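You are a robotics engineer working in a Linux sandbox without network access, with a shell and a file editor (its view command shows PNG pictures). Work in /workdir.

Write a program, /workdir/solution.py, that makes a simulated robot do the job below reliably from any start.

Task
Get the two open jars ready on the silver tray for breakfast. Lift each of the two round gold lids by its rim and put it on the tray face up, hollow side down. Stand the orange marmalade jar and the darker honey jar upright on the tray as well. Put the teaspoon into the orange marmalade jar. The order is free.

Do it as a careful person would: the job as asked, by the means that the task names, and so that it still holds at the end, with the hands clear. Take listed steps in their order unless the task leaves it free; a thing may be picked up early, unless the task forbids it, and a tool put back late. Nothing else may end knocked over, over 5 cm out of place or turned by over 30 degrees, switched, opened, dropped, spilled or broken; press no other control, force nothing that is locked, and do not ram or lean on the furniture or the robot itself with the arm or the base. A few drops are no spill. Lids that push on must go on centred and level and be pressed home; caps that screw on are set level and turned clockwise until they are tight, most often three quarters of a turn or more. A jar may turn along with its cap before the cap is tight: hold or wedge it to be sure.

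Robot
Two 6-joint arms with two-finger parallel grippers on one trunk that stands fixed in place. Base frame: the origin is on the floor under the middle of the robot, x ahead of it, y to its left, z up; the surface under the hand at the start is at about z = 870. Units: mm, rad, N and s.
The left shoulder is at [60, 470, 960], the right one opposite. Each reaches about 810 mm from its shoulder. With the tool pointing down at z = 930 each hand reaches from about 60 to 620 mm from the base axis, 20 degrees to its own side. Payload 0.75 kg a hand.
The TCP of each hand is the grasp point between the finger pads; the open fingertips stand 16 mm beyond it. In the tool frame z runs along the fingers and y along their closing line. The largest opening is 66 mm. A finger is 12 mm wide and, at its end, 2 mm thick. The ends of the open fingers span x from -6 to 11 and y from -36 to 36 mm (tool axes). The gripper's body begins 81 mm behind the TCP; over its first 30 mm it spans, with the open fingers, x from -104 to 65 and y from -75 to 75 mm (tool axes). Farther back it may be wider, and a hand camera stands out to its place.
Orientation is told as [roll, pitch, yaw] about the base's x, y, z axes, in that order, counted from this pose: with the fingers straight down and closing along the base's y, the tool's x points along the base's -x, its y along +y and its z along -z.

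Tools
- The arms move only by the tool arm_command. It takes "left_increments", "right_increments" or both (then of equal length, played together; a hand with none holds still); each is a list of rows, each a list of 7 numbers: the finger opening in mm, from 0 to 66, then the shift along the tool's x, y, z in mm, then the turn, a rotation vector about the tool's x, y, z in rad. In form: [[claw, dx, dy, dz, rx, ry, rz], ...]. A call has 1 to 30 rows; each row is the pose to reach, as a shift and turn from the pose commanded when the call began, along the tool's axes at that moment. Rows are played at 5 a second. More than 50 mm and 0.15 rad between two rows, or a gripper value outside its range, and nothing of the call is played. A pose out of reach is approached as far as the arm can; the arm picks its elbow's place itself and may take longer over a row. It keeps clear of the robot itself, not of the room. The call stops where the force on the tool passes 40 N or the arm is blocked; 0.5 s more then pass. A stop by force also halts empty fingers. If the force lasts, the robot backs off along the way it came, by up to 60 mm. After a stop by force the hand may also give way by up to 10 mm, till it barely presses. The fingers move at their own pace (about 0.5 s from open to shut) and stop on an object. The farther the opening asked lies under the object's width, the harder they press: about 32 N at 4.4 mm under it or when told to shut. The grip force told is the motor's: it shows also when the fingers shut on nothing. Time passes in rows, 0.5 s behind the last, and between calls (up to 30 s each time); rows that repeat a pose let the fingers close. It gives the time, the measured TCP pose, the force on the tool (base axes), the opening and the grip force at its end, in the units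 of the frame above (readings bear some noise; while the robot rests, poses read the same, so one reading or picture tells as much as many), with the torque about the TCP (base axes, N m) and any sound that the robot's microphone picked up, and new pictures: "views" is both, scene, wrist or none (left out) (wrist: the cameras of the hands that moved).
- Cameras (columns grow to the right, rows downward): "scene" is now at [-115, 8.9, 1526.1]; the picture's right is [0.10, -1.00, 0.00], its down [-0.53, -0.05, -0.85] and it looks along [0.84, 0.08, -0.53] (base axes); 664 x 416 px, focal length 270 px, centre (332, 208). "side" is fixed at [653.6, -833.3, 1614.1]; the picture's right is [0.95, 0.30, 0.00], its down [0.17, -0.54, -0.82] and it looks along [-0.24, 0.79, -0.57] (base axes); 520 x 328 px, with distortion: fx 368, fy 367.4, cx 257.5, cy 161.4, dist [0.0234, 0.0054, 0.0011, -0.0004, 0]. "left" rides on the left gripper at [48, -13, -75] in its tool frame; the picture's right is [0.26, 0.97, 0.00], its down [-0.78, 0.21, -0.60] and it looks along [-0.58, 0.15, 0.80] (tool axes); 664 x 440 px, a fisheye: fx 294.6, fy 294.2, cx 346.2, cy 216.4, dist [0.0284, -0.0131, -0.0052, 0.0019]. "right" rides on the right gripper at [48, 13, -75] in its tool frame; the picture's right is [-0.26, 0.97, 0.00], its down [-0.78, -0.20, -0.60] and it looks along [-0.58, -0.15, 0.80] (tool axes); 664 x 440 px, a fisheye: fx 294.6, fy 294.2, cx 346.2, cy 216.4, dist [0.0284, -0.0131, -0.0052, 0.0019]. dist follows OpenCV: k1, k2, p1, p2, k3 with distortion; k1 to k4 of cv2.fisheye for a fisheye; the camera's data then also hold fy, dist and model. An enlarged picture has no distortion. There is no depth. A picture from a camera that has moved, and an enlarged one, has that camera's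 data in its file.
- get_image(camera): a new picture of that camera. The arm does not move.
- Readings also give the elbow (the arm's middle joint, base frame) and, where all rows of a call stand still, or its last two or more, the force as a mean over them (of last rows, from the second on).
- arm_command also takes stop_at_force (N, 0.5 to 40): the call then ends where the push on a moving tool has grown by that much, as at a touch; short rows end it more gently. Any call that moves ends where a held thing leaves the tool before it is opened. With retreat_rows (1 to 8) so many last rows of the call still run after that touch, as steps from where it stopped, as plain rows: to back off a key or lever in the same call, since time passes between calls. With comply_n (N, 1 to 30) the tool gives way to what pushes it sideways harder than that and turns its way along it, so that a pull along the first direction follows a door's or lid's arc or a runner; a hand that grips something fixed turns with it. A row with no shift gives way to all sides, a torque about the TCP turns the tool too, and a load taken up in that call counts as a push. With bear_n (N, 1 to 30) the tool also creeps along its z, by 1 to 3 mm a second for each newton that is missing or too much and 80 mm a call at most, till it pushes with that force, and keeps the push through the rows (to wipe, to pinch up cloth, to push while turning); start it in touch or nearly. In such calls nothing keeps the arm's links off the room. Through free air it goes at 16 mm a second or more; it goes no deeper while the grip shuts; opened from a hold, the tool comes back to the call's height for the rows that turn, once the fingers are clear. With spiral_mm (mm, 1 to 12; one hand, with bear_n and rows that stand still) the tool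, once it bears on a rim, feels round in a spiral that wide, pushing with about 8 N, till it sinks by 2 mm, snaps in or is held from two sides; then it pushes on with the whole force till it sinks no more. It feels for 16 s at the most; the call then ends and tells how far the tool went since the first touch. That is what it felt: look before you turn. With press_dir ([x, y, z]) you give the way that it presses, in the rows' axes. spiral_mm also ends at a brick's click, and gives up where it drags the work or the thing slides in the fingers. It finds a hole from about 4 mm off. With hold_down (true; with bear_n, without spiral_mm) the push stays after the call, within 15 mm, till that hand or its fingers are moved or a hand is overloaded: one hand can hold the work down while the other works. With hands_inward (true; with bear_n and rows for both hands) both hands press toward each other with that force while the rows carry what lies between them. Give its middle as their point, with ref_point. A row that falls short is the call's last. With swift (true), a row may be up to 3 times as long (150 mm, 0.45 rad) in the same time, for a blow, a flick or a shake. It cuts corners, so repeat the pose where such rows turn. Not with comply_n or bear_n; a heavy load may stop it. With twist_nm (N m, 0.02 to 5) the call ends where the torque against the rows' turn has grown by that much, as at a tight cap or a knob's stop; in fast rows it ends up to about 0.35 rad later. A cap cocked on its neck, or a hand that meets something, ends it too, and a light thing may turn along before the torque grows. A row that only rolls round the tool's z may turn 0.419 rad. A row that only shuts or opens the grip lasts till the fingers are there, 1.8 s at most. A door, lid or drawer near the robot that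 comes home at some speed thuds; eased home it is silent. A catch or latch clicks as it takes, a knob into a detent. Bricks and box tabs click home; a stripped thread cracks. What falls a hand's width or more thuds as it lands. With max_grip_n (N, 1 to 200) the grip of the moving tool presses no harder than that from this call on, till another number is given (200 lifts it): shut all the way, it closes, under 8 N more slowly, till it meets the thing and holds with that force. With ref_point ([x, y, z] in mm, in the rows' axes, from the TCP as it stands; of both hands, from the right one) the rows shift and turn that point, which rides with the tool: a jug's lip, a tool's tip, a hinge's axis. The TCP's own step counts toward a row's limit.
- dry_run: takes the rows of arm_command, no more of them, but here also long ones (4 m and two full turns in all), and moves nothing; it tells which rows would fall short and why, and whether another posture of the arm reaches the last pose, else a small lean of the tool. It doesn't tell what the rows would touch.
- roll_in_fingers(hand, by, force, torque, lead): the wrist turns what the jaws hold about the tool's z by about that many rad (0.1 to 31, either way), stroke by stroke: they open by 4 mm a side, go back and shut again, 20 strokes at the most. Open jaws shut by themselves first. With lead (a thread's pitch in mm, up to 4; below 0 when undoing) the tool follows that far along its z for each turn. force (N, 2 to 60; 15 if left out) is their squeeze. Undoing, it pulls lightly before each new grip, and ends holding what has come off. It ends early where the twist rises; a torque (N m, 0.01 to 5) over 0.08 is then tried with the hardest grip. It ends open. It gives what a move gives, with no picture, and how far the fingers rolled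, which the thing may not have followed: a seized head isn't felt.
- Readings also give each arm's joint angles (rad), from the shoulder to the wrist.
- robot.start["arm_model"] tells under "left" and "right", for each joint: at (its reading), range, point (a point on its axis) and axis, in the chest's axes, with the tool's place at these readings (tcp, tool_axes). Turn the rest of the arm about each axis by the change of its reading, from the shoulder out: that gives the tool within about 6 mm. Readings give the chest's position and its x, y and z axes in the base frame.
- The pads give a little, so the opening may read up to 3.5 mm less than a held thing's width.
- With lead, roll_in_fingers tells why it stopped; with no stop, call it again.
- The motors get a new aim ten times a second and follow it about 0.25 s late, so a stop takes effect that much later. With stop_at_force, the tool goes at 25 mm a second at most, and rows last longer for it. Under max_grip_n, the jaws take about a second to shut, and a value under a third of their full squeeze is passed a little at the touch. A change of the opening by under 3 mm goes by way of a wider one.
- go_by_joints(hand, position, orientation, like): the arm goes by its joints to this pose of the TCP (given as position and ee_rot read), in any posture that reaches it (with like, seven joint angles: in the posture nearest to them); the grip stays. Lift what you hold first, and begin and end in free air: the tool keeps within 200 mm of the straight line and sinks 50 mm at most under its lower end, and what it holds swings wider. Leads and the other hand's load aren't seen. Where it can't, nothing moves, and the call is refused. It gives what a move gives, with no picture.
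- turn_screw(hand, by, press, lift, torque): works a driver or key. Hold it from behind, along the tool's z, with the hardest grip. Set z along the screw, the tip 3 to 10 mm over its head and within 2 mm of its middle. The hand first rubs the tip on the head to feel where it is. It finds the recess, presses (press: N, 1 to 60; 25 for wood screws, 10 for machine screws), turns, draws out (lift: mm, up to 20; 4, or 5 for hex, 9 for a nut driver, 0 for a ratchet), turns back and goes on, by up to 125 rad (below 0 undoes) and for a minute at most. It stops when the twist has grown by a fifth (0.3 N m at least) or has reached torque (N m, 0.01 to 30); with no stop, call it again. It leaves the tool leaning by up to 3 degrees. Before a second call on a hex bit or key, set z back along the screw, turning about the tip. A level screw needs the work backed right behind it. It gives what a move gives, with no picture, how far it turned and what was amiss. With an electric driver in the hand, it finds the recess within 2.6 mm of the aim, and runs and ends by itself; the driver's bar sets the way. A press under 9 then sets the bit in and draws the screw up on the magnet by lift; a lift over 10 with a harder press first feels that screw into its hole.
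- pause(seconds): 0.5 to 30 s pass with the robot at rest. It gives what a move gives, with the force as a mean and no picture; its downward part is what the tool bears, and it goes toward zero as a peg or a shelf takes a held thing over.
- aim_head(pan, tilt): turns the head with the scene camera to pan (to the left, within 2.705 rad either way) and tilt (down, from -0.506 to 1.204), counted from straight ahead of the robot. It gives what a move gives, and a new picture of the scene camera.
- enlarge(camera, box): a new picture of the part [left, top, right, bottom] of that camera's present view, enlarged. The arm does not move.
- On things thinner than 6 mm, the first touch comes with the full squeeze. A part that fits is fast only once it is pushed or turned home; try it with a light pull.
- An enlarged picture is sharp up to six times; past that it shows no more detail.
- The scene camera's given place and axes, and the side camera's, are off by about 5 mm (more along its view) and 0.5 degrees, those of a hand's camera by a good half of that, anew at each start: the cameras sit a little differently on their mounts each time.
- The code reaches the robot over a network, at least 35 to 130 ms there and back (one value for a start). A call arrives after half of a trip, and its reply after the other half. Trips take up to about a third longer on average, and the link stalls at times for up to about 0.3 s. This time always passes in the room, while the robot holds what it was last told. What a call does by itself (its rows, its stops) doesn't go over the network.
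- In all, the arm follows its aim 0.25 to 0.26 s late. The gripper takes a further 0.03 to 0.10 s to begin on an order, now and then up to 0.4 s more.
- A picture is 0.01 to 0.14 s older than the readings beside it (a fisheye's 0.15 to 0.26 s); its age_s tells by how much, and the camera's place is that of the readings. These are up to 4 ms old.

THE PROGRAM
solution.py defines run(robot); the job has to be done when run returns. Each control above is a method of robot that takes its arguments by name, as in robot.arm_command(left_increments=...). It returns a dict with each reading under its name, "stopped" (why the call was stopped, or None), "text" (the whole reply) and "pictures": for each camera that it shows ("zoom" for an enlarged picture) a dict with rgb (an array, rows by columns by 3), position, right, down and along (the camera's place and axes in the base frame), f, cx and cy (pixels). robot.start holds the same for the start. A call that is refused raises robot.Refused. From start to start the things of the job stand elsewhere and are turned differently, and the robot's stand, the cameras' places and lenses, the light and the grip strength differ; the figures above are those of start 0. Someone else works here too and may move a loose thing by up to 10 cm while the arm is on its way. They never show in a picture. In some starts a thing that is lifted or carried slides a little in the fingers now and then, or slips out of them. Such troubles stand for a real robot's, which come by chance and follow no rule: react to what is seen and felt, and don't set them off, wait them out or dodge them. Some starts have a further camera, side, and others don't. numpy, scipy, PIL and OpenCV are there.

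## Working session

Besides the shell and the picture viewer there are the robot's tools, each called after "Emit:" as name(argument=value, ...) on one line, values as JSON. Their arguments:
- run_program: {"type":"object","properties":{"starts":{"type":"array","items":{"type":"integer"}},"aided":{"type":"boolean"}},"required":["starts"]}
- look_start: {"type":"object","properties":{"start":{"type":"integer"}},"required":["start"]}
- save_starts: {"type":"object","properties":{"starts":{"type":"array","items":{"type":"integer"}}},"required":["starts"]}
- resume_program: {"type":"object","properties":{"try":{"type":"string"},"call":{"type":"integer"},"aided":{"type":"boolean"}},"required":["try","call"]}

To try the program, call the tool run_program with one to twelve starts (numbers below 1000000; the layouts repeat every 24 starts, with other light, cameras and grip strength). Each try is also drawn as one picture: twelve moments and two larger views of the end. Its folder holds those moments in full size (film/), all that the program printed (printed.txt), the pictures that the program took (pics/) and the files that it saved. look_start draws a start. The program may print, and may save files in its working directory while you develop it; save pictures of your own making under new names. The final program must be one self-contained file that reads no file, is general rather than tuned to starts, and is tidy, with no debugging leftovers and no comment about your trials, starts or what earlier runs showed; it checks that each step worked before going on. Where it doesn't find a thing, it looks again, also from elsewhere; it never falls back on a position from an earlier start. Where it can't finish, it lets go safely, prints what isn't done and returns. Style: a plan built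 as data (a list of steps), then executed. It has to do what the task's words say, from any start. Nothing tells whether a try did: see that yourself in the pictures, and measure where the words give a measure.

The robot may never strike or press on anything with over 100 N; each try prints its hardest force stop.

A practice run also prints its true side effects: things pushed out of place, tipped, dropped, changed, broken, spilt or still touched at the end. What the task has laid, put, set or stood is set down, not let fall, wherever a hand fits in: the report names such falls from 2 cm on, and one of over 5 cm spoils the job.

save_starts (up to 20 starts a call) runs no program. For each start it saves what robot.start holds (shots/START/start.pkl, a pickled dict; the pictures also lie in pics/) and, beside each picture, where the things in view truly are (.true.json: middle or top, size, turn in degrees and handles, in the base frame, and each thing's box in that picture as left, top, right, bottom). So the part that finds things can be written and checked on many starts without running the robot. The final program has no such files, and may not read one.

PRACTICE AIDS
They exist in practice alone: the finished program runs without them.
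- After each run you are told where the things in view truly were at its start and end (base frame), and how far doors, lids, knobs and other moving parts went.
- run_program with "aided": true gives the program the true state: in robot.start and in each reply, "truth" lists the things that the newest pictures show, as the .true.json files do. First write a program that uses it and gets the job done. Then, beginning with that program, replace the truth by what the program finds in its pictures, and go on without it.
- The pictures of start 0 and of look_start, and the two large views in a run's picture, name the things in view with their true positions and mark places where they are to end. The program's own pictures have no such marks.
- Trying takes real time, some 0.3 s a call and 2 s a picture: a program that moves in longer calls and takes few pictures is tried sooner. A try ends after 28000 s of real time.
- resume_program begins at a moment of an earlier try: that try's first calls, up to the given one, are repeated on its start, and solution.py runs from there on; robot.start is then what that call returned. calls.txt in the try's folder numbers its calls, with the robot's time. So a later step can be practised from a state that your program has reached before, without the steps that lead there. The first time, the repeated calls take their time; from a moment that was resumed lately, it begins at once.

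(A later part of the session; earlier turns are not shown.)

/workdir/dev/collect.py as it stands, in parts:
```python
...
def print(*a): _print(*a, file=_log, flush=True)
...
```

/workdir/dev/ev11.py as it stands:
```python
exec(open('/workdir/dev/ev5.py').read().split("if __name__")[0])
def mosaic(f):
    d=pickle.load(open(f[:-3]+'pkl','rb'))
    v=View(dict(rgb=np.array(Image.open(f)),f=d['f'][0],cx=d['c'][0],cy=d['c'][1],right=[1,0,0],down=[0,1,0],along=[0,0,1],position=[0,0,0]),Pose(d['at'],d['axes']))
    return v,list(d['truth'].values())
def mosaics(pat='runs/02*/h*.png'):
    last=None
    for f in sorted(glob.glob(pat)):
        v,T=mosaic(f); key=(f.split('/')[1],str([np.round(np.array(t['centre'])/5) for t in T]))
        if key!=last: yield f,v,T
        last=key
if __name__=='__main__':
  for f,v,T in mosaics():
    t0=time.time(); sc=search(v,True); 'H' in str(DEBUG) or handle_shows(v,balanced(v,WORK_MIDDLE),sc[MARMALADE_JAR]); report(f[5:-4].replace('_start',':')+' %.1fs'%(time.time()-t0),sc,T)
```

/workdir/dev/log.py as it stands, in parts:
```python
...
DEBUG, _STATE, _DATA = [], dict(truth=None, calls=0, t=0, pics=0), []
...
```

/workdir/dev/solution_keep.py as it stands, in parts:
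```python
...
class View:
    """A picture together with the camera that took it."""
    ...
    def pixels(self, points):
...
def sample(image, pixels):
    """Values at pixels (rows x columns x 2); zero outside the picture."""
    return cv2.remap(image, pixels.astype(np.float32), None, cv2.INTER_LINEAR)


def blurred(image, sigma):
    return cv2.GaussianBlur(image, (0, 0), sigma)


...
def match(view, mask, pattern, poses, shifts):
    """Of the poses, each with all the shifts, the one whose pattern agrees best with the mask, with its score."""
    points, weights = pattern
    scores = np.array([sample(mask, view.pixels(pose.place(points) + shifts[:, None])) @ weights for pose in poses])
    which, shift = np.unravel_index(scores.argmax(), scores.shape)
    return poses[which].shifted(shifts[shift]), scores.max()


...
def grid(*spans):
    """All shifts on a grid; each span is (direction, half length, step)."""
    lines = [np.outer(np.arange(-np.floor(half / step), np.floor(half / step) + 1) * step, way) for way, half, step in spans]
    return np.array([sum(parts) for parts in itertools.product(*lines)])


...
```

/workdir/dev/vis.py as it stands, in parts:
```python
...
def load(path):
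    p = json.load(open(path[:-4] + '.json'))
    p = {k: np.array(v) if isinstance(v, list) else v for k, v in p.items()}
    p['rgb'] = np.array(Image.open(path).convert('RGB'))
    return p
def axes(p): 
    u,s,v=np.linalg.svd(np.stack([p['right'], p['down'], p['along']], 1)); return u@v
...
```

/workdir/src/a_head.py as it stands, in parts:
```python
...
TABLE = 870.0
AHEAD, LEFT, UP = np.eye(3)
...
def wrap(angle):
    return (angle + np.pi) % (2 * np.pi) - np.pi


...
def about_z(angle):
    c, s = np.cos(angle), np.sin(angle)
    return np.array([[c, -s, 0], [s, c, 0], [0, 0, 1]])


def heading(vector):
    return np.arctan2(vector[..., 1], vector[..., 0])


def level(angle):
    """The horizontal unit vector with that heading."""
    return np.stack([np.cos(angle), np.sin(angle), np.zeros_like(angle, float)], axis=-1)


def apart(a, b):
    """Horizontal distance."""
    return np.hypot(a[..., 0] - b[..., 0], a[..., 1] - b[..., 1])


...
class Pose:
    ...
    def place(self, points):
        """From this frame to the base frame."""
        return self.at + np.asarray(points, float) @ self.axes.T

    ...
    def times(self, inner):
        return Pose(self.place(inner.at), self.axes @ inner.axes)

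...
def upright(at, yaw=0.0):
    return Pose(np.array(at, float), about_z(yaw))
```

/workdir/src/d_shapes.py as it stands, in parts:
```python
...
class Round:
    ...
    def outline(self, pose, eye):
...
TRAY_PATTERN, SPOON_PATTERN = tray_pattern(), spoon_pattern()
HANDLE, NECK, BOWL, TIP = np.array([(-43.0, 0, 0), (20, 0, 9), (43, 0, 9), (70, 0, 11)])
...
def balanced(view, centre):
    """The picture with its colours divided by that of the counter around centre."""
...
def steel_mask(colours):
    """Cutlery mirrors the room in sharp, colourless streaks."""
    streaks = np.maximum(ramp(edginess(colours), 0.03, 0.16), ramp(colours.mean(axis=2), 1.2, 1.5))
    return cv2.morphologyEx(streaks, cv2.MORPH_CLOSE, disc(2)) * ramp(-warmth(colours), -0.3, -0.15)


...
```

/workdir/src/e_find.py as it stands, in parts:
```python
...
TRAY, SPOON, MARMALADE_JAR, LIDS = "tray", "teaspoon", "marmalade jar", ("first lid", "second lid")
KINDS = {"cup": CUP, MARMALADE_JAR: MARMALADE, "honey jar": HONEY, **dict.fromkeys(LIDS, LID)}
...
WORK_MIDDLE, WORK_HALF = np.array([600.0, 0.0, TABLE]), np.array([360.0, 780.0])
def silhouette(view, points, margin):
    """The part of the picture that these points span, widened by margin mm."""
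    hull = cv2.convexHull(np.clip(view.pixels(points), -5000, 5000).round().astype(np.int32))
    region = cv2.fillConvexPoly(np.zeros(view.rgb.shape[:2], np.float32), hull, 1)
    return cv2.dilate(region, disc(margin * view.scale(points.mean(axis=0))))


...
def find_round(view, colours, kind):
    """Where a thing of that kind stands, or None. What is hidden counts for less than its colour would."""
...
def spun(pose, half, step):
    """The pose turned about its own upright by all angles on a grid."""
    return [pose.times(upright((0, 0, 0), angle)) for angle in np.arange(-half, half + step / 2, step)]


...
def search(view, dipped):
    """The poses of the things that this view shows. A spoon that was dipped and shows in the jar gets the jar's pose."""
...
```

Emit:
run_program(starts=[24,25,26,27,28,29,30,31,32,33,34,35], aided=true)

```text
start 24: the program ran to its end; ended at 38 s after 29 calls; force stops 0; side effects: none; picture: runs/026_start24/film.png
truly, at the start (base frame, mm): lid middle [470.0, 356.0, 877.0], turned -180.0 degrees; baking tray middle [560.0, 96.0, 879.0], turned -90.0 degrees; lid middle [470.0, -164.0, 877.0], turned -180.0 degrees; honey jar middle [660.0, -283.0, 918.0], turned -17.0 degrees; orange marmalade jar middle [702.0, 359.0, 921.0], turned 30.0 degrees; teaspoon middle [361.0, 286.0, 877.0], turned -111.0 degrees; hob power key middle [399.0, -775.0, 874.0], slid to -0.0 (shut 0.0, open 2.0)
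truly, at the end (base frame, mm): lid middle [470.0, 356.0, 877.0], turned -180.0 degrees; baking tray middle [560.0, 96.0, 879.0], turned -90.0 degrees; lid middle [470.0, -164.0, 877.0], turned -180.0 degrees; honey jar middle [660.0, -283.0, 918.0], turned -17.0 degrees; orange marmalade jar middle [702.0, 359.0, 921.0], turned 30.0 degrees; teaspoon middle [361.0, 286.0, 877.0], turned -111.0 degrees; hob power key middle [399.0, -775.0, 874.0], slid to -0.0 (shut 0.0, open 2.0); hob minus key middle [399.0, -815.0, 874.0], slid to -0.0 (shut 0.0, open 2.0); hob plus key middle [399.0, -855.0, 874.0], slid to -0.0 (shut 0.0, open 2.0); hob one zone key middle [399.0, -915.0, 874.0], slid to -0.0 (shut 0.0, open 2.0)
truly, parts that move: hob power key slides from 0 (shut) to 2 (open) mm: -0 at the start, -0 to -0 on the way, -0 at the end; hob minus key slides from 0 (shut) to 2 (open) mm: -0 at the start, -0 to -0 on the way, -0 at the end; hob plus key slides from 0 (shut) to 2 (open) mm: -0 at the start, -0 to -0 on the way, -0 at the end; hob one zone key slides from 0 (shut) to 2 (open) mm: -0 at the start, -0 to -0 on the way, -0 at the end

start 25: the program ran to its end; ended at 41 s after 29 calls; force stops 0; side effects: none; picture: runs/026_start25/film.png
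truly, at the start (base frame, mm): lid middle [470.0, 274.0, 877.0], turned -180.0 degrees; baking tray middle [560.0, 14.0, 879.0], turned -90.0 degrees; lid middle [470.0, -246.0, 877.0], turned -180.0 degrees; honey jar middle [619.0, -357.0, 918.0], turned 115.0 degrees; orange marmalade jar middle [709.0, 302.0, 921.0], turned -144.0 degrees; teaspoon middle [325.0, 20.0, 877.0], turned -54.0 degrees
truly, at the end (base frame, mm): lid middle [470.0, 274.0, 877.0], turned -180.0 degrees; baking tray middle [560.0, 14.0, 879.0], turned -90.0 degrees; lid middle [470.0, -246.0, 877.0], turned -180.0 degrees; honey jar middle [619.0, -357.0, 918.0], turned 115.0 degrees; orange marmalade jar middle [709.0, 302.0, 921.0], turned -144.0 degrees; teaspoon middle [325.0, 20.0, 877.0], turned -54.0 degrees; hob power key middle [399.0, -775.0, 874.0], slid to -0.0 (shut 0.0, open 2.0); hob minus key middle [399.0, -815.0, 874.0], slid to -0.0 (shut 0.0, open 2.0); hob plus key middle [399.0, -855.0, 874.0], slid to -0.0 (shut 0.0, open 2.0); hob one zone key middle [399.0, -915.0, 874.0], slid to -0.0 (shut 0.0, open 2.0)
truly, parts that move: hob power key slides from 0 (shut) to 2 (open) mm: -0 at the start, -0 to -0 on the way, -0 at the end; hob minus key slides from 0 (shut) to 2 (open) mm: -0 at the start, -0 to -0 on the way, -0 at the end; hob plus key slides from 0 (shut) to 2 (open) mm: -0 at the start, -0 to -0 on the way, -0 at the end; hob one zone key slides from 0 (shut) to 2 (open) mm: -0 at the start, -0 to -0 on the way, -0 at the end

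start 26: the program ran to its end; ended at 39 s after 29 calls; force stops 0; side effects: none; picture: runs/026_start26/film.png
truly, at the start (base frame, mm): lid middle [470.0, 164.0, 877.0], turned 180.0 degrees; baking tray middle [596.0, -141.0, 879.0], turned -3.0 degrees; lid middle [470.0, -356.0, 877.0], turned 180.0 degrees; honey jar middle [666.0, -478.0, 918.0], turned -40.0 degrees; orange marmalade jar middle [724.0, 230.0, 921.0], turned -118.0 degrees; teaspoon middle [316.0, 86.0, 877.0], turned 72.0 degrees
truly, at the end (base frame, mm): lid middle [470.0, 164.0, 877.0], turned 180.0 degrees; baking tray middle [596.0, -141.0, 879.0], turned -3.0 degrees; lid middle [470.0, -356.0, 877.0], turned 180.0 degrees; honey jar middle [666.0, -478.0, 918.0], turned -40.0 degrees; orange marmalade jar middle [724.0, 230.0, 921.0], turned -118.0 degrees; teaspoon middle [316.0, 86.0, 877.0], turned 72.0 degrees; hob power key middle [399.0, -925.0, 874.0], slid to -0.0 (shut 0.0, open 2.0)
truly, parts that move: hob power key slides from 0 (shut) to 2 (open) mm: -0 at the start, -0 to -0 on the way, -0 at the end

start 27: the program ran to its end; ended at 36 s after 29 calls; force stops 0; side effects: none; picture: runs/026_start27/film.png
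truly, at the start (base frame, mm): lid middle [470.0, -39.0, 877.0], turned -180.0 degrees; baking tray middle [560.0, -299.0, 879.0], turned -90.0 degrees; lid middle [470.0, -559.0, 877.0], turned -180.0 degrees; honey jar middle [740.0, -561.0, 918.0], turned -34.0 degrees; orange marmalade jar middle [627.0, 76.0, 921.0], turned 118.0 degrees; teaspoon middle [310.0, -279.0, 877.0], turned 61.0 degrees
truly, at the end (base frame, mm): lid middle [470.0, -39.0, 877.0], turned -180.0 degrees; baking tray middle [560.0, -299.0, 879.0], turned -90.0 degrees; lid middle [470.0, -559.0, 877.0], turned -180.0 degrees; honey jar middle [740.0, -561.0, 918.0], turned -34.0 degrees; orange marmalade jar middle [627.0, 76.0, 921.0], turned 118.0 degrees; teaspoon middle [310.0, -279.0, 877.0], turned 61.0 degrees

start 28: the program ran to its end; ended at 40 s after 29 calls; force stops 0; side effects: none; picture: runs/026_start28/film.png
truly, at the start (base frame, mm): lid middle [470.0, 200.0, 877.0], turned -180.0 degrees; baking tray middle [560.0, -60.0, 879.0], turned -90.0 degrees; lid middle [470.0, -320.0, 877.0], turned -180.0 degrees; honey jar middle [639.0, -460.0, 918.0], turned 69.0 degrees; orange marmalade jar middle [579.0, 256.0, 921.0], turned -62.0 degrees; teaspoon middle [340.0, 93.0, 877.0], turned -159.0 degrees
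truly, at the end (base frame, mm): lid middle [470.0, 200.0, 877.0], turned -180.0 degrees; baking tray middle [560.0, -60.0, 879.0], turned -90.0 degrees; lid middle [470.0, -320.0, 877.0], turned -180.0 degrees; honey jar middle [639.0, -460.0, 918.0], turned 69.0 degrees; orange marmalade jar middle [579.0, 256.0, 921.0], turned -62.0 degrees; teaspoon middle [340.0, 93.0, 877.0], turned -159.0 degrees; hob power key middle [399.0, -925.0, 874.0], slid to -0.0 (shut 0.0, open 2.0)
truly, parts that move: hob power key slides from 0 (shut) to 2 (open) mm: -0 at the start, -0 to -0 on the way, -0 at the end

start 29: the program ran to its end; ended at 39 s after 29 calls; force stops 0; side effects: none; picture: runs/026_start29/film.png
truly, at the start (base frame, mm): lid middle [470.0, 205.0, 877.0], turned 180.0 degrees; baking tray middle [560.0, -55.0, 879.0], turned -90.0 degrees; lid middle [470.0, -315.0, 877.0], turned 180.0 degrees; honey jar middle [584.0, -445.0, 918.0], turned 123.0 degrees; orange marmalade jar middle [624.0, 350.0, 921.0], turned -155.0 degrees; teaspoon middle [327.0, -49.0, 877.0], turned 44.0 degrees
truly, at the end (base frame, mm): lid middle [470.0, 205.0, 877.0], turned 180.0 degrees; baking tray middle [560.0, -55.0, 879.0], turned -90.0 degrees; lid middle [470.0, -315.0, 877.0], turned 180.0 degrees; honey jar middle [584.0, -445.0, 918.0], turned 123.0 degrees; orange marmalade jar middle [624.0, 350.0, 921.0], turned -155.0 degrees; teaspoon middle [327.0, -49.0, 877.0], turned 44.0 degrees; hob power key middle [399.0, -875.0, 874.0], slid to -0.0 (shut 0.0, open 2.0); hob minus key middle [399.0, -915.0, 874.0], slid to -0.0 (shut 0.0, open 2.0)
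truly, parts that move: hob power key slides from 0 (shut) to 2 (open) mm: -0 at the start, -0 to -0 on the way, -0 at the end; hob minus key slides from 0 (shut) to 2 (open) mm: -0 at the start, -0 to -0 on the way, -0 at the end

start 30: the program ran to its end; ended at 36 s after 29 calls; force stops 0; side effects: none; picture: runs/026_start30/film.png
truly, at the start (base frame, mm): lid middle [470.0, 142.0, 877.0], turned -180.0 degrees; baking tray middle [584.0, -129.0, 879.0], turned 91.0 degrees; lid middle [470.0, -378.0, 877.0], turned -180.0 degrees; honey jar middle [557.0, -466.0, 918.0], turned 18.0 degrees; orange marmalade jar middle [615.0, 244.0, 921.0], turned 155.0 degrees; teaspoon middle [340.0, 38.0, 877.0], turned 170.0 degrees
truly, at the end (base frame, mm): lid middle [470.0, 142.0, 877.0], turned -180.0 degrees; baking tray middle [584.0, -129.0, 879.0], turned 91.0 degrees; lid middle [470.0, -378.0, 877.0], turned -180.0 degrees; honey jar middle [557.0, -466.0, 918.0], turned 18.0 degrees; orange marmalade jar middle [615.0, 244.0, 921.0], turned 155.0 degrees; teaspoon middle [340.0, 38.0, 877.0], turned 170.0 degrees

start 31: the program ran to its end; ended at 40 s after 29 calls; force stops 0; side effects: none; picture: runs/026_start31/film.png
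truly, at the start (base frame, mm): lid middle [470.0, 212.0, 877.0], turned -180.0 degrees; baking tray middle [560.0, -48.0, 879.0], turned -90.0 degrees; lid middle [470.0, -308.0, 877.0], turned -180.0 degrees; honey jar middle [746.0, -283.0, 918.0], turned -2.0 degrees; orange marmalade jar middle [734.0, 234.0, 921.0], turned -39.0 degrees; teaspoon middle [318.0, 116.0, 877.0], turned 47.0 degrees
truly, at the end (base frame, mm): lid middle [470.0, 212.0, 877.0], turned -180.0 degrees; baking tray middle [560.0, -48.0, 879.0], turned -90.0 degrees; lid middle [470.0, -308.0, 877.0], turned -180.0 degrees; honey jar middle [746.0, -283.0, 918.0], turned -2.0 degrees; orange marmalade jar middle [734.0, 234.0, 921.0], turned -39.0 degrees; teaspoon middle [318.0, 116.0, 877.0], turned 47.0 degrees; hob power key middle [399.0, -875.0, 874.0], slid to -0.0 (shut 0.0, open 2.0); hob minus key middle [399.0, -915.0, 874.0], slid to -0.0 (shut 0.0, open 2.0)
truly, parts that move: hob power key slides from 0 (shut) to 2 (open) mm: -0 at the start, -0 to -0 on the way, -0 at the end; hob minus key slides from 0 (shut) to 2 (open) mm: -0 at the start, -0 to -0 on the way, -0 at the end

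start 32: the program ran to its end; ended at 36 s after 29 calls; force stops 0; side effects: none; picture: runs/026_start32/film.png
truly, at the start (base frame, mm): lid middle [470.0, 453.0, 877.0], turned -180.0 degrees; baking tray middle [560.0, 193.0, 879.0], turned -90.0 degrees; lid middle [470.0, -67.0, 877.0], turned -180.0 degrees; honey jar middle [562.0, -149.0, 918.0], turned 68.0 degrees; orange marmalade jar middle [734.0, 457.0, 921.0], turned 32.0 degrees; teaspoon middle [366.0, 151.0, 877.0], turned -89.0 degrees
truly, at the end (base frame, mm): lid middle [470.0, 453.0, 877.0], turned -180.0 degrees; baking tray middle [560.0, 193.0, 879.0], turned -90.0 degrees; lid middle [470.0, -67.0, 877.0], turned -180.0 degrees; honey jar middle [562.0, -149.0, 918.0], turned 68.0 degrees; orange marmalade jar middle [734.0, 457.0, 921.0], turned 32.0 degrees; teaspoon middle [366.0, 151.0, 877.0], turned -89.0 degrees; hob power key middle [399.0, -825.0, 874.0], slid to -0.0 (shut 0.0, open 2.0); hob minus key middle [399.0, -865.0, 874.0], slid to -0.0 (shut 0.0, open 2.0); hob plus key middle [399.0, -905.0, 874.0], slid to -0.0 (shut 0.0, open 2.0)
truly, parts that move: hob power key slides from 0 (shut) to 2 (open) mm: -0 at the start, -0 to -0 on the way, -0 at the end; hob minus key slides from 0 (shut) to 2 (open) mm: -0 at the start, -0 to -0 on the way, -0 at the end; hob plus key slides from 0 (shut) to 2 (open) mm: -0 at the start, -0 to -0 on the way, -0 at the end

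start 33: the program ran to its end; ended at 40 s after 29 calls; force stops 0; side effects: none; picture: runs/026_start33/film.png
truly, at the start (base frame, mm): lid middle [470.0, 240.0, 877.0], turned 180.0 degrees; baking tray middle [560.0, -20.0, 879.0], turned -90.0 degrees; lid middle [470.0, -280.0, 877.0], turned 180.0 degrees; honey jar middle [637.0, -335.0, 918.0], turned -61.0 degrees; orange marmalade jar middle [560.0, 316.0, 921.0], turned 70.0 degrees; teaspoon middle [359.0, 206.0, 877.0], turned -91.0 degrees
truly, at the end (base frame, mm): lid middle [470.0, 240.0, 877.0], turned 180.0 degrees; baking tray middle [560.0, -20.0, 879.0], turned -90.0 degrees; lid middle [470.0, -280.0, 877.0], turned 180.0 degrees; honey jar middle [637.0, -335.0, 918.0], turned -61.0 degrees; orange marmalade jar middle [560.0, 316.0, 921.0], turned 70.0 degrees; teaspoon middle [359.0, 206.0, 877.0], turned -91.0 degrees

start 34: the program ran to its end; ended at 36 s after 29 calls; force stops 0; side effects: none; picture: runs/026_start34/film.png
truly, at the start (base frame, mm): lid middle [470.0, 355.0, 877.0], turned -180.0 degrees; baking tray middle [571.0, 110.0, 879.0], turned -87.0 degrees; lid middle [470.0, -165.0, 877.0], turned -180.0 degrees; honey jar middle [653.0, -224.0, 918.0], turned 177.0 degrees; orange marmalade jar middle [638.0, 389.0, 921.0], turned -83.0 degrees; teaspoon middle [321.0, 130.0, 877.0], turned 21.0 degrees
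truly, at the end (base frame, mm): lid middle [470.0, 355.0, 877.0], turned -180.0 degrees; baking tray middle [571.0, 110.0, 879.0], turned -87.0 degrees; lid middle [470.0, -165.0, 877.0], turned -180.0 degrees; honey jar middle [653.0, -224.0, 918.0], turned 177.0 degrees; orange marmalade jar middle [638.0, 389.0, 921.0], turned -83.0 degrees; teaspoon middle [321.0, 130.0, 877.0], turned 21.0 degrees; hob power key middle [399.0, -875.0, 874.0], slid to -0.0 (shut 0.0, open 2.0); hob minus key middle [399.0, -915.0, 874.0], slid to -0.0 (shut 0.0, open 2.0)
truly, parts that move: hob power key slides from 0 (shut) to 2 (open) mm: -0 at the start, -0 to -0 on the way, -0 at the end; hob minus key slides from 0 (shut) to 2 (open) mm: -0 at the start, -0 to -0 on the way, -0 at the end

start 35: the program ran to its end; ended at 41 s after 29 calls; force stops 0; side effects: none; picture: runs/026_start35/film.png
truly, at the start (base frame, mm): lid middle [470.0, 175.0, 877.0], turned 180.0 degrees; baking tray middle [560.0, -85.0, 879.0], turned -90.0 degrees; lid middle [470.0, -345.0, 877.0], turned 180.0 degrees; honey jar middle [699.0, -341.0, 918.0], turned -30.0 degrees; orange marmalade jar middle [697.0, 243.0, 921.0], turned 43.0 degrees; teaspoon middle [348.0, 69.0, 877.0], turned 50.0 degrees
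truly, at the end (base frame, mm): lid middle [470.0, 175.0, 877.0], turned 180.0 degrees; baking tray middle [560.0, -85.0, 879.0], turned -90.0 degrees; lid middle [470.0, -345.0, 877.0], turned 180.0 degrees; honey jar middle [699.0, -341.0, 918.0], turned -30.0 degrees; orange marmalade jar middle [697.0, 243.0, 921.0], turned 43.0 degrees; teaspoon middle [348.0, 69.0, 877.0], turned 50.0 degrees; hob power key middle [399.0, -875.0, 874.0], slid to -0.0 (shut 0.0, open 2.0); hob minus key middle [399.0, -915.0, 874.0], slid to -0.0 (shut 0.0, open 2.0)
truly, parts that move: hob power key slides from 0 (shut) to 2 (open) mm: -0 at the start, -0 to -0 on the way, -0 at the end; hob minus key slides from 0 (shut) to 2 (open) mm: -0 at the start, -0 to -0 on the way, -0 at the end
```

Emit:
run_program(starts=[36,41,42,43,44,45,46,47], aided=true)

```text
start 36: the program ran to its end; ended at 38 s after 29 calls; force stops 0; side effects: none; picture: runs/027_start36/film.png
truly, at the start (base frame, mm): lid middle [470.0, -118.0, 877.0], turned -180.0 degrees; baking tray middle [594.0, -372.0, 879.0], turned -1.0 degrees; lid middle [470.0, -638.0, 877.0], turned -180.0 degrees; honey jar middle [704.0, -616.0, 918.0], turned 159.0 degrees; orange marmalade jar middle [695.0, -158.0, 921.0], turned 154.0 degrees; teaspoon middle [286.0, -182.0, 877.0], turned 91.0 degrees
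truly, at the end (base frame, mm): lid middle [470.0, -118.0, 877.0], turned -180.0 degrees; baking tray middle [594.0, -372.0, 879.0], turned -1.0 degrees; lid middle [470.0, -638.0, 877.0], turned -180.0 degrees; honey jar middle [704.0, -616.0, 918.0], turned 159.0 degrees; orange marmalade jar middle [695.0, -158.0, 921.0], turned 154.0 degrees; teaspoon middle [286.0, -182.0, 877.0], turned 91.0 degrees

start 41: the program ran to its end; ended at 41 s after 29 calls; force stops 0; side effects: none; picture: runs/027_start41/film.png
truly, at the start (base frame, mm): lid middle [470.0, 158.0, 877.0], turned -180.0 degrees; baking tray middle [569.0, -108.0, 879.0], turned 88.0 degrees; lid middle [470.0, -362.0, 877.0], turned -180.0 degrees; honey jar middle [650.0, -368.0, 918.0], turned 165.0 degrees; orange marmalade jar middle [645.0, 266.0, 921.0], turned 33.0 degrees; teaspoon middle [332.0, -14.0, 877.0], turned 24.0 degrees
truly, at the end (base frame, mm): lid middle [470.0, 158.0, 877.0], turned -180.0 degrees; baking tray middle [569.0, -108.0, 879.0], turned 88.0 degrees; lid middle [470.0, -362.0, 877.0], turned -180.0 degrees; honey jar middle [650.0, -368.0, 918.0], turned 165.0 degrees; orange marmalade jar middle [645.0, 266.0, 921.0], turned 33.0 degrees; teaspoon middle [332.0, -14.0, 877.0], turned 24.0 degrees

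start 42: the program ran to its end; ended at 38 s after 29 calls; force stops 0; side effects: none; picture: runs/027_start42/film.png
truly, at the start (base frame, mm): lid middle [470.0, 405.0, 877.0], turned -180.0 degrees; baking tray middle [560.0, 145.0, 879.0], turned -90.0 degrees; lid middle [470.0, -115.0, 877.0], turned -180.0 degrees; honey jar middle [585.0, -166.0, 918.0], turned 41.0 degrees; orange marmalade jar middle [568.0, 417.0, 921.0], turned 58.0 degrees; teaspoon middle [328.0, 232.0, 877.0], turned 17.0 degrees
truly, at the end (base frame, mm): lid middle [470.0, 405.0, 877.0], turned -180.0 degrees; baking tray middle [560.0, 145.0, 879.0], turned -90.0 degrees; lid middle [470.0, -115.0, 877.0], turned -180.0 degrees; honey jar middle [585.0, -166.0, 918.0], turned 41.0 degrees; orange marmalade jar middle [568.0, 417.0, 921.0], turned 58.0 degrees; teaspoon middle [328.0, 232.0, 877.0], turned 17.0 degrees; hob power key middle [399.0, -875.0, 874.0], slid to -0.0 (shut 0.0, open 2.0); hob minus key middle [399.0, -915.0, 874.0], slid to -0.0 (shut 0.0, open 2.0)
truly, parts that move: hob power key slides from 0 (shut) to 2 (open) mm: -0 at the start, -0 to -0 on the way, -0 at the end; hob minus key slides from 0 (shut) to 2 (open) mm: -0 at the start, -0 to -0 on the way, -0 at the end

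start 43: the program ran to its end; ended at 37 s after 29 calls; force stops 0; side effects: none; picture: runs/027_start43/film.png
truly, at the start (base frame, mm): lid middle [470.0, 390.0, 877.0], turned -180.0 degrees; baking tray middle [591.0, 104.0, 879.0], turned 0.0 degrees; lid middle [470.0, -130.0, 877.0], turned -180.0 degrees; honey jar middle [547.0, -251.0, 918.0], turned 58.0 degrees; orange marmalade jar middle [572.0, 347.0, 921.0], turned -107.0 degrees; teaspoon middle [344.0, 84.0, 877.0], turned -86.0 degrees
truly, at the end (base frame, mm): lid middle [470.0, 390.0, 877.0], turned -180.0 degrees; baking tray middle [591.0, 104.0, 879.0], turned 0.0 degrees; lid middle [470.0, -130.0, 877.0], turned -180.0 degrees; honey jar middle [547.0, -251.0, 918.0], turned 58.0 degrees; orange marmalade jar middle [572.0, 347.0, 921.0], turned -107.0 degrees; teaspoon middle [344.0, 84.0, 877.0], turned -86.0 degrees; hob power key middle [399.0, -825.0, 874.0], slid to -0.0 (shut 0.0, open 2.0); hob minus key middle [399.0, -865.0, 874.0], slid to -0.0 (shut 0.0, open 2.0); hob plus key middle [399.0, -905.0, 874.0], slid to -0.0 (shut 0.0, open 2.0)
truly, parts that move: hob power key slides from 0 (shut) to 2 (open) mm: -0 at the start, -0 to -0 on the way, -0 at the end; hob minus key slides from 0 (shut) to 2 (open) mm: -0 at the start, -0 to -0 on the way, -0 at the end; hob plus key slides from 0 (shut) to 2 (open) mm: -0 at the start, -0 to -0 on the way, -0 at the end

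start 44: the program ran to its end; ended at 35 s after 29 calls; force stops 0; side effects: none; picture: runs/027_start44/film.png
truly, at the start (base frame, mm): lid middle [470.0, 402.0, 877.0], turned -180.0 degrees; baking tray middle [543.0, 131.0, 879.0], turned 3.0 degrees; lid middle [470.0, -118.0, 877.0], turned -180.0 degrees; honey jar middle [555.0, -164.0, 918.0], turned -79.0 degrees; orange marmalade jar middle [661.0, 397.0, 921.0], turned 60.0 degrees; teaspoon middle [345.0, 365.0, 877.0], turned 63.0 degrees
truly, at the end (base frame, mm): lid middle [470.0, 402.0, 877.0], turned -180.0 degrees; baking tray middle [543.0, 131.0, 879.0], turned 3.0 degrees; lid middle [470.0, -118.0, 877.0], turned -180.0 degrees; honey jar middle [555.0, -164.0, 918.0], turned -79.0 degrees; orange marmalade jar middle [661.0, 397.0, 921.0], turned 60.0 degrees; teaspoon middle [345.0, 365.0, 877.0], turned 63.0 degrees; hob power key middle [399.0, -875.0, 874.0], slid to -0.0 (shut 0.0, open 2.0); hob minus key middle [399.0, -915.0, 874.0], slid to -0.0 (shut 0.0, open 2.0)
truly, parts that move: hob power key slides from 0 (shut) to 2 (open) mm: -0 at the start, -0 to -0 on the way, -0 at the end; hob minus key slides from 0 (shut) to 2 (open) mm: -0 at the start, -0 to -0 on the way, -0 at the end

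start 45: the program ran to its end; ended at 38 s after 29 calls; force stops 0; side effects: none; picture: runs/027_start45/film.png
truly, at the start (base frame, mm): lid middle [505.0, 310.0, 877.0], turned -180.0 degrees; baking tray middle [595.0, 50.0, 879.0], turned -90.0 degrees; lid middle [505.0, -210.0, 877.0], turned -180.0 degrees; honey jar middle [746.0, -308.0, 918.0], turned -29.0 degrees; orange marmalade jar middle [596.0, 424.0, 921.0], turned -50.0 degrees; teaspoon middle [405.0, 68.0, 877.0], turned 115.0 degrees
truly, at the end (base frame, mm): lid middle [505.0, 310.0, 877.0], turned -180.0 degrees; baking tray middle [595.0, 50.0, 879.0], turned -90.0 degrees; lid middle [505.0, -210.0, 877.0], turned -180.0 degrees; honey jar middle [746.0, -308.0, 918.0], turned -29.0 degrees; orange marmalade jar middle [596.0, 424.0, 921.0], turned -50.0 degrees; teaspoon middle [405.0, 68.0, 877.0], turned 115.0 degrees; hob power key middle [399.0, -875.0, 874.0], slid to -0.0 (shut 0.0, open 2.0); hob minus key middle [399.0, -915.0, 874.0], slid to -0.0 (shut 0.0, open 2.0)
truly, parts that move: hob power key slides from 0 (shut) to 2 (open) mm: -0 at the start, -0 to -0 on the way, -0 at the end; hob minus key slides from 0 (shut) to 2 (open) mm: -0 at the start, -0 to -0 on the way, -0 at the end

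start 46: the program ran to its end; ended at 36 s after 29 calls; force stops 0; side effects: none; picture: runs/027_start46/film.png
truly, at the start (base frame, mm): lid middle [470.0, 361.0, 877.0], turned -180.0 degrees; baking tray middle [560.0, 101.0, 879.0], turned -90.0 degrees; lid middle [470.0, -159.0, 877.0], turned -180.0 degrees; honey jar middle [695.0, -215.0, 918.0], turned -108.0 degrees; orange marmalade jar middle [714.0, 420.0, 921.0], turned -158.0 degrees; teaspoon middle [357.0, 38.0, 877.0], turned -55.0 degrees; hob power key middle [399.0, -675.0, 874.0], slid to -0.0 (shut 0.0, open 2.0); hob minus key middle [399.0, -715.0, 874.0], slid to -0.0 (shut 0.0, open 2.0); hob plus key middle [399.0, -755.0, 874.0], slid to -0.0 (shut 0.0, open 2.0)
truly, at the end (base frame, mm): lid middle [470.0, 361.0, 877.0], turned -180.0 degrees; baking tray middle [560.0, 101.0, 879.0], turned -90.0 degrees; lid middle [470.0, -159.0, 877.0], turned -180.0 degrees; honey jar middle [695.0, -215.0, 918.0], turned -108.0 degrees; orange marmalade jar middle [714.0, 420.0, 921.0], turned -158.0 degrees; teaspoon middle [357.0, 38.0, 877.0], turned -55.0 degrees; hob power key middle [399.0, -675.0, 874.0], slid to -0.0 (shut 0.0, open 2.0); hob minus key middle [399.0, -715.0, 874.0], slid to -0.0 (shut 0.0, open 2.0); hob plus key middle [399.0, -755.0, 874.0], slid to -0.0 (shut 0.0, open 2.0); hob one zone key middle [399.0, -815.0, 874.0], slid to -0.0 (shut 0.0, open 2.0); hob two zone key middle [399.0, -855.0, 874.0], slid to -0.0 (shut 0.0, open 2.0); hob three zone key middle [399.0, -895.0, 874.0], slid to -0.0 (shut 0.0, open 2.0)
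truly, parts that move: hob power key slides from 0 (shut) to 2 (open) mm: -0 at the start, -0 to -0 on the way, -0 at the end; hob minus key slides from 0 (shut) to 2 (open) mm: -0 at the start, -0 to -0 on the way, -0 at the end; hob plus key slides from 0 (shut) to 2 (open) mm: -0 at the start, -0 to -0 on the way, -0 at the end; hob one zone key slides from 0 (shut) to 2 (open) mm: -0 at the start, -0 to -0 on the way, -0 at the end; hob two zone key slides from 0 (shut) to 2 (open) mm: -0 at the start, -0 to -0 on the way, -0 at the end; hob three zone key slides from 0 (shut) to 2 (open) mm: -0 at the start, -0 to -0 on the way, -0 at the end

start 47: the program ran to its end; ended at 37 s after 29 calls; force stops 0; side effects: none; picture: runs/027_start47/film.png
truly, at the start (base frame, mm): lid middle [470.0, 149.0, 877.0], turned -180.0 degrees; baking tray middle [586.0, -125.0, 879.0], turned 3.0 degrees; lid middle [470.0, -371.0, 877.0], turned -180.0 degrees; honey jar middle [667.0, -487.0, 918.0], turned -66.0 degrees; orange marmalade jar middle [706.0, 170.0, 921.0], turned 79.0 degrees; teaspoon middle [338.0, 113.0, 877.0], turned -152.0 degrees
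truly, at the end (base frame, mm): lid middle [470.0, 149.0, 877.0], turned -180.0 degrees; baking tray middle [586.0, -125.0, 879.0], turned 3.0 degrees; lid middle [470.0, -371.0, 877.0], turned -180.0 degrees; honey jar middle [667.0, -487.0, 918.0], turned -66.0 degrees; orange marmalade jar middle [706.0, 170.0, 921.0], turned 79.0 degrees; teaspoon middle [338.0, 113.0, 877.0], turned -152.0 degrees; hob power key middle [399.0, -875.0, 874.0], slid to -0.0 (shut 0.0, open 2.0); hob minus key middle [399.0, -915.0, 874.0], slid to -0.0 (shut 0.0, open 2.0)
truly, parts that move: hob power key slides from 0 (shut) to 2 (open) mm: -0 at the start, -0 to -0 on the way, -0 at the end; hob minus key slides from 0 (shut) to 2 (open) mm: -0 at the start, -0 to -0 on the way, -0 at the end
```

```bash
cd /workdir && cat > dev/ev15.py <<'EOF'
__name__='x'; exec(open('/workdir/dev/ev11.py').read())
def load_views(pat='runs/02[67]_*/views.pkl'):
    for f in sorted(glob.glob(pat)):
        D=pickle.load(open(f,'rb'))
        for k,d in enumerate(D['views']):
            v=View(dict(rgb=d['rgb'],f=d['focal'][0],fy=d['focal'][1],cx=d['middle'][0],cy=d['middle'][1],model=d['model'],dist=d['dist'],right=[1,0,0],down=[0,1,0],along=[0,0,1],position=[0,0,0]),Pose(d['at'],d['axes']))
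            yield f.split('start')[1].split('/')[0]+':%d'%k,v,list(D['truth'].values())
TN={TRAY:'baking tray',MARMALADE_JAR:'orange marmalade jar','honey jar':'honey jar','first lid':'lid','second lid':'lid',SPOON:'teaspoon'}
def errs(sc,T):
    out={}
    for n,tn in TN.items():
        if n in sc:
            out[n]=min([apart(np.array(t['centre']),sc[n].at) for t in T if t['name']==tn]+[999])
    return out
if len(sys.argv)>1 and sys.argv[1]=='all':
    rows={}
    for tag,v,T in load_views():
        DEBUG.clear(); sc=search(v,False); e=errs(sc,T)
        k=int(tag.split(':')[1])
        bad=[n for n in e if e[n]>(30 if k<3 else 70)]
        rows.setdefault(tag.split(':')[0],[]).append(''.join((n[0].upper() if n!=SPOON else 'P') if n in sc and n not in bad else '!' if n in bad else '.' for n in TN))
        if bad: print(tag,[(n,round(e[n]),sc[n].at[:2].round()) for n in bad],*DEBUG)
    for s,r in rows.items(): print(s,*r)
EOF
python dev/ev15.py all
```

```text
24:3 [('teaspoon', 353, array([714., 302.]))] 0.49 0.8 /0.68/1.0 0.2 0.66 /0.95/0.4 0.66 /0.95/0.4 0.27 0.58/0.86
24:5 [('honey jar', 91, array([ 614., -205.]))] 0.84 /0.36/1.0 0.23 0.47 /0.69/1.0 0.91 /0.43/1.0 0.91 /0.43/1.0 0.37 0.73/0.77
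25:3 [('teaspoon', 354, array([644., 174.]))] 0.49 0.49 /0.43/1.0 0.2 0.46 0.46 0.25 0.53/0.82
25:4 [('teaspoon', 670, array([674., 592.]))] 0.97 /0.56/1.0 0.6 /0.77/1.0 0.2 0.93 /1.00/1.0 0.46 0.26 0.66/0.73
26:5 [('honey jar', 123, array([ 619., -364.]))] 0.9 /0.48/1.0 0.23 0.52 /0.64/1.0 0.95 /0.97/1.0 0.53 0.3 0.51/0.03
26:8 [('marmalade jar', 121, array([656., 130.]))] 0.9 /0.47/1.0 0.45 /0.79/1.0 0.49 /0.82/1.0 0.98 /1.00/1.0 0.92 /0.50/1.0 0.4 0.49/0.24
28:3 [('teaspoon', 675, array([348., 768.]))] 0.49 0.23 0.2 0.98 /0.78/1.0 0.46 0.24 0.51/0.98
28:4 [('teaspoon', 583, array([672., 572.]))] 0.96 /0.89/1.0 0.71 /0.61/1.0 0.25 0.89 /0.77/1.0 0.46 0.25 0.55/0.88
28:5 [('honey jar', 102, array([ 670., -557.])), ('teaspoon', 393, array([661., 320.]))] 0.96 /0.86/1.0 0.4 /0.35/1.0 0.61 /0.57/1.0 0.96 /1.00/1.0 0.46 0.31 0.53/0.91
28:8 [('teaspoon', 535, array([ 680., -320.]))] 0.91 /0.53/1.0 0.45 /0.76/1.0 0.59 /0.62/1.0 0.96 /1.00/1.0 0.46 0.44 0.68/0.70
29:4 [('teaspoon', 323, array([571., 162.]))] 0.96 /0.54/1.0 0.69 /0.68/1.0 0.23 0.98 /1.00/1.0 0.46 0.21 0.57/0.76
29:5 [('teaspoon', 501, array([663., 322.]))] 0.95 /0.79/1.0 0.23 0.2 0.98 /1.00/1.0 0.87 /0.70/1.0 0.4 0.52/0.83
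30:6 [('teaspoon', 132, array([468.,   7.]))] 0.59 0.23 0.57 /0.78/1.0 0.68 /1.00/0.4 0.68 /1.00/0.4 0.3 0.51/0.80
31:4 [('teaspoon', 584, array([666., 586.]))] 0.95 /0.59/1.0 0.64 /0.78/1.0 0.24 0.93 /1.00/1.0 0.46 0.3 0.56/0.85
31:5 [('teaspoon', 408, array([662., 335.]))] 0.97 /0.85/1.0 0.23 0.66 /0.84/1.0 0.95 /1.00/1.0 0.83 /1.00/1.0 0.48 0.59/0.91
31:6 [('teaspoon', 152, array([414.,  -1.]))] 0.45 0.23 0.2 0.46 0.46 0.21 0.50/0.68
32:6 [('teaspoon', 417, array([ 620., -180.]))] 0.43 0.23 0.2 0.93 /0.86/1.0 0.46 0.29 0.60/0.73
32:7 [('teaspoon', 802, array([ 674., -590.]))] 0.43 0.21 0.39 /0.98/1.0 0.46 0.46 0.24 0.70/0.73
32:8 [('marmalade jar', 85, array([670., 402.])), ('teaspoon', 116, array([250., 154.]))] 0.92 /0.53/1.0 0.36 /0.80/1.0 0.52 /0.96/1.0 0.93 /1.00/1.0 0.46 0.33 0.75/0.80
33:8 [('marmalade jar', 88, array([503., 249.]))] 0.85 /0.48/1.0 0.39 /0.60/0.8 0.35 /0.63/0.5 0.8 /0.73/1.0 0.46 0.35 0.64/0.43
34:4 [('tray', 409, array([904., 348.]))] 0.95 /0.53/1.0 0.66 /0.64/1.0 0.2 0.98 /1.00/1.0 0.46 0.31 0.62/0.58
35:4 [('honey jar', 279, array([821., -90.]))] 0.96 /0.60/1.0 0.91 /0.77/1.0 0.29 /0.57/0.6 0.46 0.46 0.2 0.70/0.62
35:6 [('teaspoon', 121, array([398., -41.]))] 0.43 0.23 0.2 0.48 0.48 0.27 0.52/0.81
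35:8 [('marmalade jar', 96, array([605., 214.]))] 0.88 /0.48/1.0 0.49 /0.85/1.0 0.32 /0.74/0.4 0.78 /0.65/1.0 0.46 0.4 0.58/0.11
36:5 [('teaspoon', 639, array([668., 330.]))] 0.9 /0.64/1.0 0.52 /0.56/0.9 0.27 0.97 /1.00/1.0 0.46 0.27 0.52/0.74
41:3 [('teaspoon', 782, array([345., 768.]))] 0.49 0.23 0.2 0.95 /0.58/1.0 0.46 0.23 0.51/0.97
41:7 [('teaspoon', 667, array([ 682., -582.]))] 0.92 /0.58/1.0 0.23 0.61 /0.96/1.0 0.46 0.46 0.26 0.67/0.66
42:6 [('tray', 940, array([ 738., -778.]))] 0.44 0.23 0.2 0.99 /0.83/1.0 0.46 0.31 0.53/0.09
42:8 [('tray', 890, array([ 656., -740.]))] 0.95 /0.63/1.0 0.23 0.51 /0.80/1.0 0.98 /1.00/1.0 0.46 0.33 0.54/0.22
43:6 [('tray', 907, array([ 730., -792.]))] 0.43 0.23 0.2 0.98 /1.00/1.0 0.46 0.32 0.44/0.00
43:8 [('marmalade jar', 89, array([618., 423.]))] 0.88 /0.91/1.0 0.41 /0.51/1.0 0.55 /0.60/1.0 0.94 /1.00/1.0 0.46 0.39 0.67/0.52
44:4 [('teaspoon', 398, array([679., 582.]))] 0.98 /0.57/1.0 0.95 /0.80/1.0 0.21 0.78 /0.97/1.0 0.46 0.36 0.70/0.77
44:8 [('marmalade jar', 76, array([619., 334.]))] 0.92 /0.57/1.0 0.55 /0.95/1.0 0.3 /0.86/1.0 0.86 /1.00/1.0 0.46 0.35 0.52/0.20
45:3 [('teaspoon', 72, array([455.,  16.]))] 0.49 0.5 /0.63/1.0 0.2 0.46 0.46 0.27 0.51/0.76
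45:6 [('teaspoon', 131, array([486., -35.]))] 0.52 0.23 0.24 0.51 0.51 0.2 0.51/0.71
47:4 [('marmalade jar', 77, array([729.,  96.]))] 0.8 /0.52/1.0 0.97 /0.57/1.0 0.26 0.46 0.46 0.18 0.64/0.58
47:5 [('tray', 89, array([ 618., -208.]))] 0.97 /0.84/1.0 0.96 /0.63/1.0 0.44 /0.38/1.0 0.98 /1.00/1.0 0.46 0.31 0.64/0.56
47:6 [('first lid', 87, array([422.,  76.])), ('teaspoon', 293, array([ 372., -178.]))] 0.44 0.23 0.53 /0.72/1.0 0.81 /0.78/0.5 0.46 0.26 0.61/0.75
47:8 [('marmalade jar', 80, array([653., 110.]))] 0.93 /0.44/1.0 0.73 /0.79/1.0 0.34 /0.49/0.4 0.95 /0.85/1.0 0.93 /0.50/1.0 0.53 0.57/0.29
24 TMHFSP TMHFSP TMHFSP .M...! .M.F.P T.!..P ...F.. ..H... TM.F..
25 TMHFSP TMHFSP TMHFSP .....! .M.F.! T..FS. ..HF.. ..HF.. TM.F..
26 TMHFSP TMHFSP TMHFSP ...F.. .M.F.P T.!F.. T.H... ...... T!HF..
27 TMHFSP TMHFS. TMHFS. ...F.. .M.... TMHF.. T.HF.P T..F.P TM.FSP
28 TMHFSP TMHFSP TMHFSP ...F.! .M.F.! T.!F.! ..H... ..H... TMHF.!
29 TMHFSP TMHFSP TMHFSP ...F.. .M.F.! T..FS! ..H..P ...... TMHF.P
30 TMHFSP TMHFSP TMHFS. ...F.. .M.... T.HF.. ..H..! T.HF.. TMHFS.
31 TMHFSP TMHFSP TMHFSP ...F.. .M.F.! T.HFS! .....! ..H... TM.F..
32 TMHFSP TMHFSP TMHFSP TM.F.P .M.F.. T.HFSP ...F.! ..H..! T!HF.!
33 TMHFSP TMHFSP TMHFSP ...F.P .M.... T..F.P T..F.. ..H... T!.F..
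34 TMHFSP TMHFSP TMHFSP .M.... !M.F.. T..FS. ...F.. ..H... TMHF..
35 TMHFSP TMHFSP TMHFSP ...F.. .M!... TM.F.. .....! ..H... T!.F..
36 TMHFS. TM.F.. TMHFS. ...... ...... .M.F.! T.HFS. TM.F.. TMHFS.
41 TMHFSP TMHFSP TMHFSP ...F.! .M.F.. T..F.. T.H... ..H..! TM.F..
42 TMHFSP TMHFSP TMHFSP .M.F.. .M.F.P T.HFS. !..F.. ...... !.HF..
43 TMHFSP TMHFSP TMHFSP .M.F.. TM.F.. T.HFSP !..F.. ..H... T!HF..
44 TMHFSP TMHFSP TMHFS. .M...P TM.F.! T.HFSP ...F.. ..H... T!HF..
45 TMHFSP TMHFSP TMHFSP .M...! .M.F.. T.HF.. .....! ...FS. TM.FSP
46 TMHFSP TMHFSP TMHFSP .M.... .M.F.. T..F.P ...F.. ..H... TM.F..
47 TMHFSP TMHFSP TMHFSP ...F.. .!.... !M.F.. ..H!.! T..F.. T!.F..
```

```bash
cd /workdir && cat > dev/ev16.py <<'EOF'
import sys; sys.argv=['x']
exec(open('/workdir/dev/ev15.py').read())
def sweepk(view, mask, pattern, cell, yaws, count):
    points, weights = pattern
    x, y = (np.arange(-half, half + 1, cell) for half in WORK_HALF + 100)
    places = WORK_MIDDLE + np.stack([*np.meshgrid(x, y, indexing="ij"), np.zeros((len(x), len(y)))], axis=2)
    layout = sample(mask, view.pixels(places + points[:, 2].mean() * UP))
    half = int(np.linalg.norm(points, axis=1).max() / cell) + 2
    scores=[]
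    for yaw in yaws:
        kernel = np.zeros((2 * half + 1,) * 2, np.float32)
        np.add.at(kernel, tuple((half + (points @ about_z(yaw).T)[:, :2] / cell).round().astype(int).T), weights)
        scores.append(cv2.filter2D(layout, -1, kernel, borderType=cv2.BORDER_CONSTANT))
    scores=np.array(scores); best,which=scores.max(axis=0),scores.argmax(axis=0); out=[]
    for _ in range(count):
        k=np.unravel_index(best.argmax(),best.shape); out.append(upright(places[k],yaws[which[k]])); best[apart(places,places[k])<80]=-1
    return out
def feats(view,colours,mask,pose):
    pts,w=SPOON_PATTERN
    S=lambda im,p:sample(im,view.pixels(pose.place(p))[None])[0]
    score=S(mask,pts)@w
    bowl=S(mask,BOWL + grid((AHEAD, 10, 5), (LEFT, 10, 5))).mean()
    handle=S(mask,HANDLE+2*UP+grid((AHEAD,24,3))).mean()
    ends=max(S(mask,np.array([s*88,0,5])+grid((AHEAD,6,3),(LEFT,12,3))).reshape(5,9).max(axis=1).min() for s in (-1,1))
    ring=pts[w<0]*[1.08,1,1]; ring[:,1]+=3*np.sign(ring[:,1])
    c=S(colours,ring).mean(axis=1); med=np.median(c)
    plain=(np.abs(c-med)<0.2*med).mean()
    return score,bowl,handle,ends,plain,med,apart(pose.at,view.pose.at)/(view.pose.at[2]-TABLE)
def cands(view):
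    colours, view, scene = balanced(view, WORK_MIDDLE), copy.copy(view), {}
    for name, kind in KINDS.items():
        scene[name] = find_round(view, colours, kind)
        if scene[name]:
            view.usable = view.usable * (1 - silhouette(view, kind.shape.outline(scene[name], view.pose.at)[0], 8))
    mask=blurred(steel_mask(colours)*view.usable,0.7)
    circle = view.pose.at + (view.pose.at[2] - TABLE) * (1.5 * level(np.arange(0, 6.3, 0.1)) - UP)
    m2=mask*silhouette(view, np.clip(circle, WORK_MIDDLE - [*WORK_HALF, 0], WORK_MIDDLE + [*WORK_HALF, 0]), 0)
    for rough in sweepk(view,m2,SPOON_PATTERN,2.5,np.radians(np.arange(0,360,5)),5):
        poses = spun(rough, 0.09, 0.03) + spun(rough.times(upright((0, 0, 0), np.pi)), 0.09, 0.03)
        pose,score=match(view, mask, SPOON_PATTERN, poses, grid((AHEAD, 10, 2), (LEFT, 10, 2)))
        yield pose,feats(view,colours,mask,pose)
R=[]
def items():
    yield from load_views()
    for f,v,T in mosaics('runs/024*/h*.png'): yield f[5:-4].replace('_start','/')+':0',v,T
for tag,v,T in items():
    t=[t for t in T if t['name']=='teaspoon']
    for k,(pose,f) in enumerate(cands(v)):
        true=bool(t) and t[0]['centre'][2]<890 and apart(np.array(t[0]['centre']),pose.at)<(25 if v.model!='fisheye' else 70) and abs(wrap(heading(pose.axes[:,0])-np.radians(t[0]['yaw'])))<0.3
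        R.append((tag,v.model=='fisheye',k,true,pose.at[:2].round(),np.array(f)))
pickle.dump(R,open('dev/spoonfeat.pkl','wb'))
EOF
time python dev/ev16.py
```

```text
Still running in the background as job /tmp/bash_jobs.1000/29b35d6a2744 (pid 5943).
```

```bash
cd /workdir; ls /tmp/bash_jobs.1000/29b35d6a2744; cat /tmp/bash_jobs.1000/29b35d6a2744/{rc,stderr} 2>/dev/null; ls -la dev/spoonfeat.pkl; pgrep -af ev16
```

```text
pid
rc
stderr
stdout
waiter
0

real	10m2.670s
user	11m2.259s
sys	1m1.437s
-rw-r--r-- 1 agent agent 177353 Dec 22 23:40 dev/spoonfeat.pkl
```

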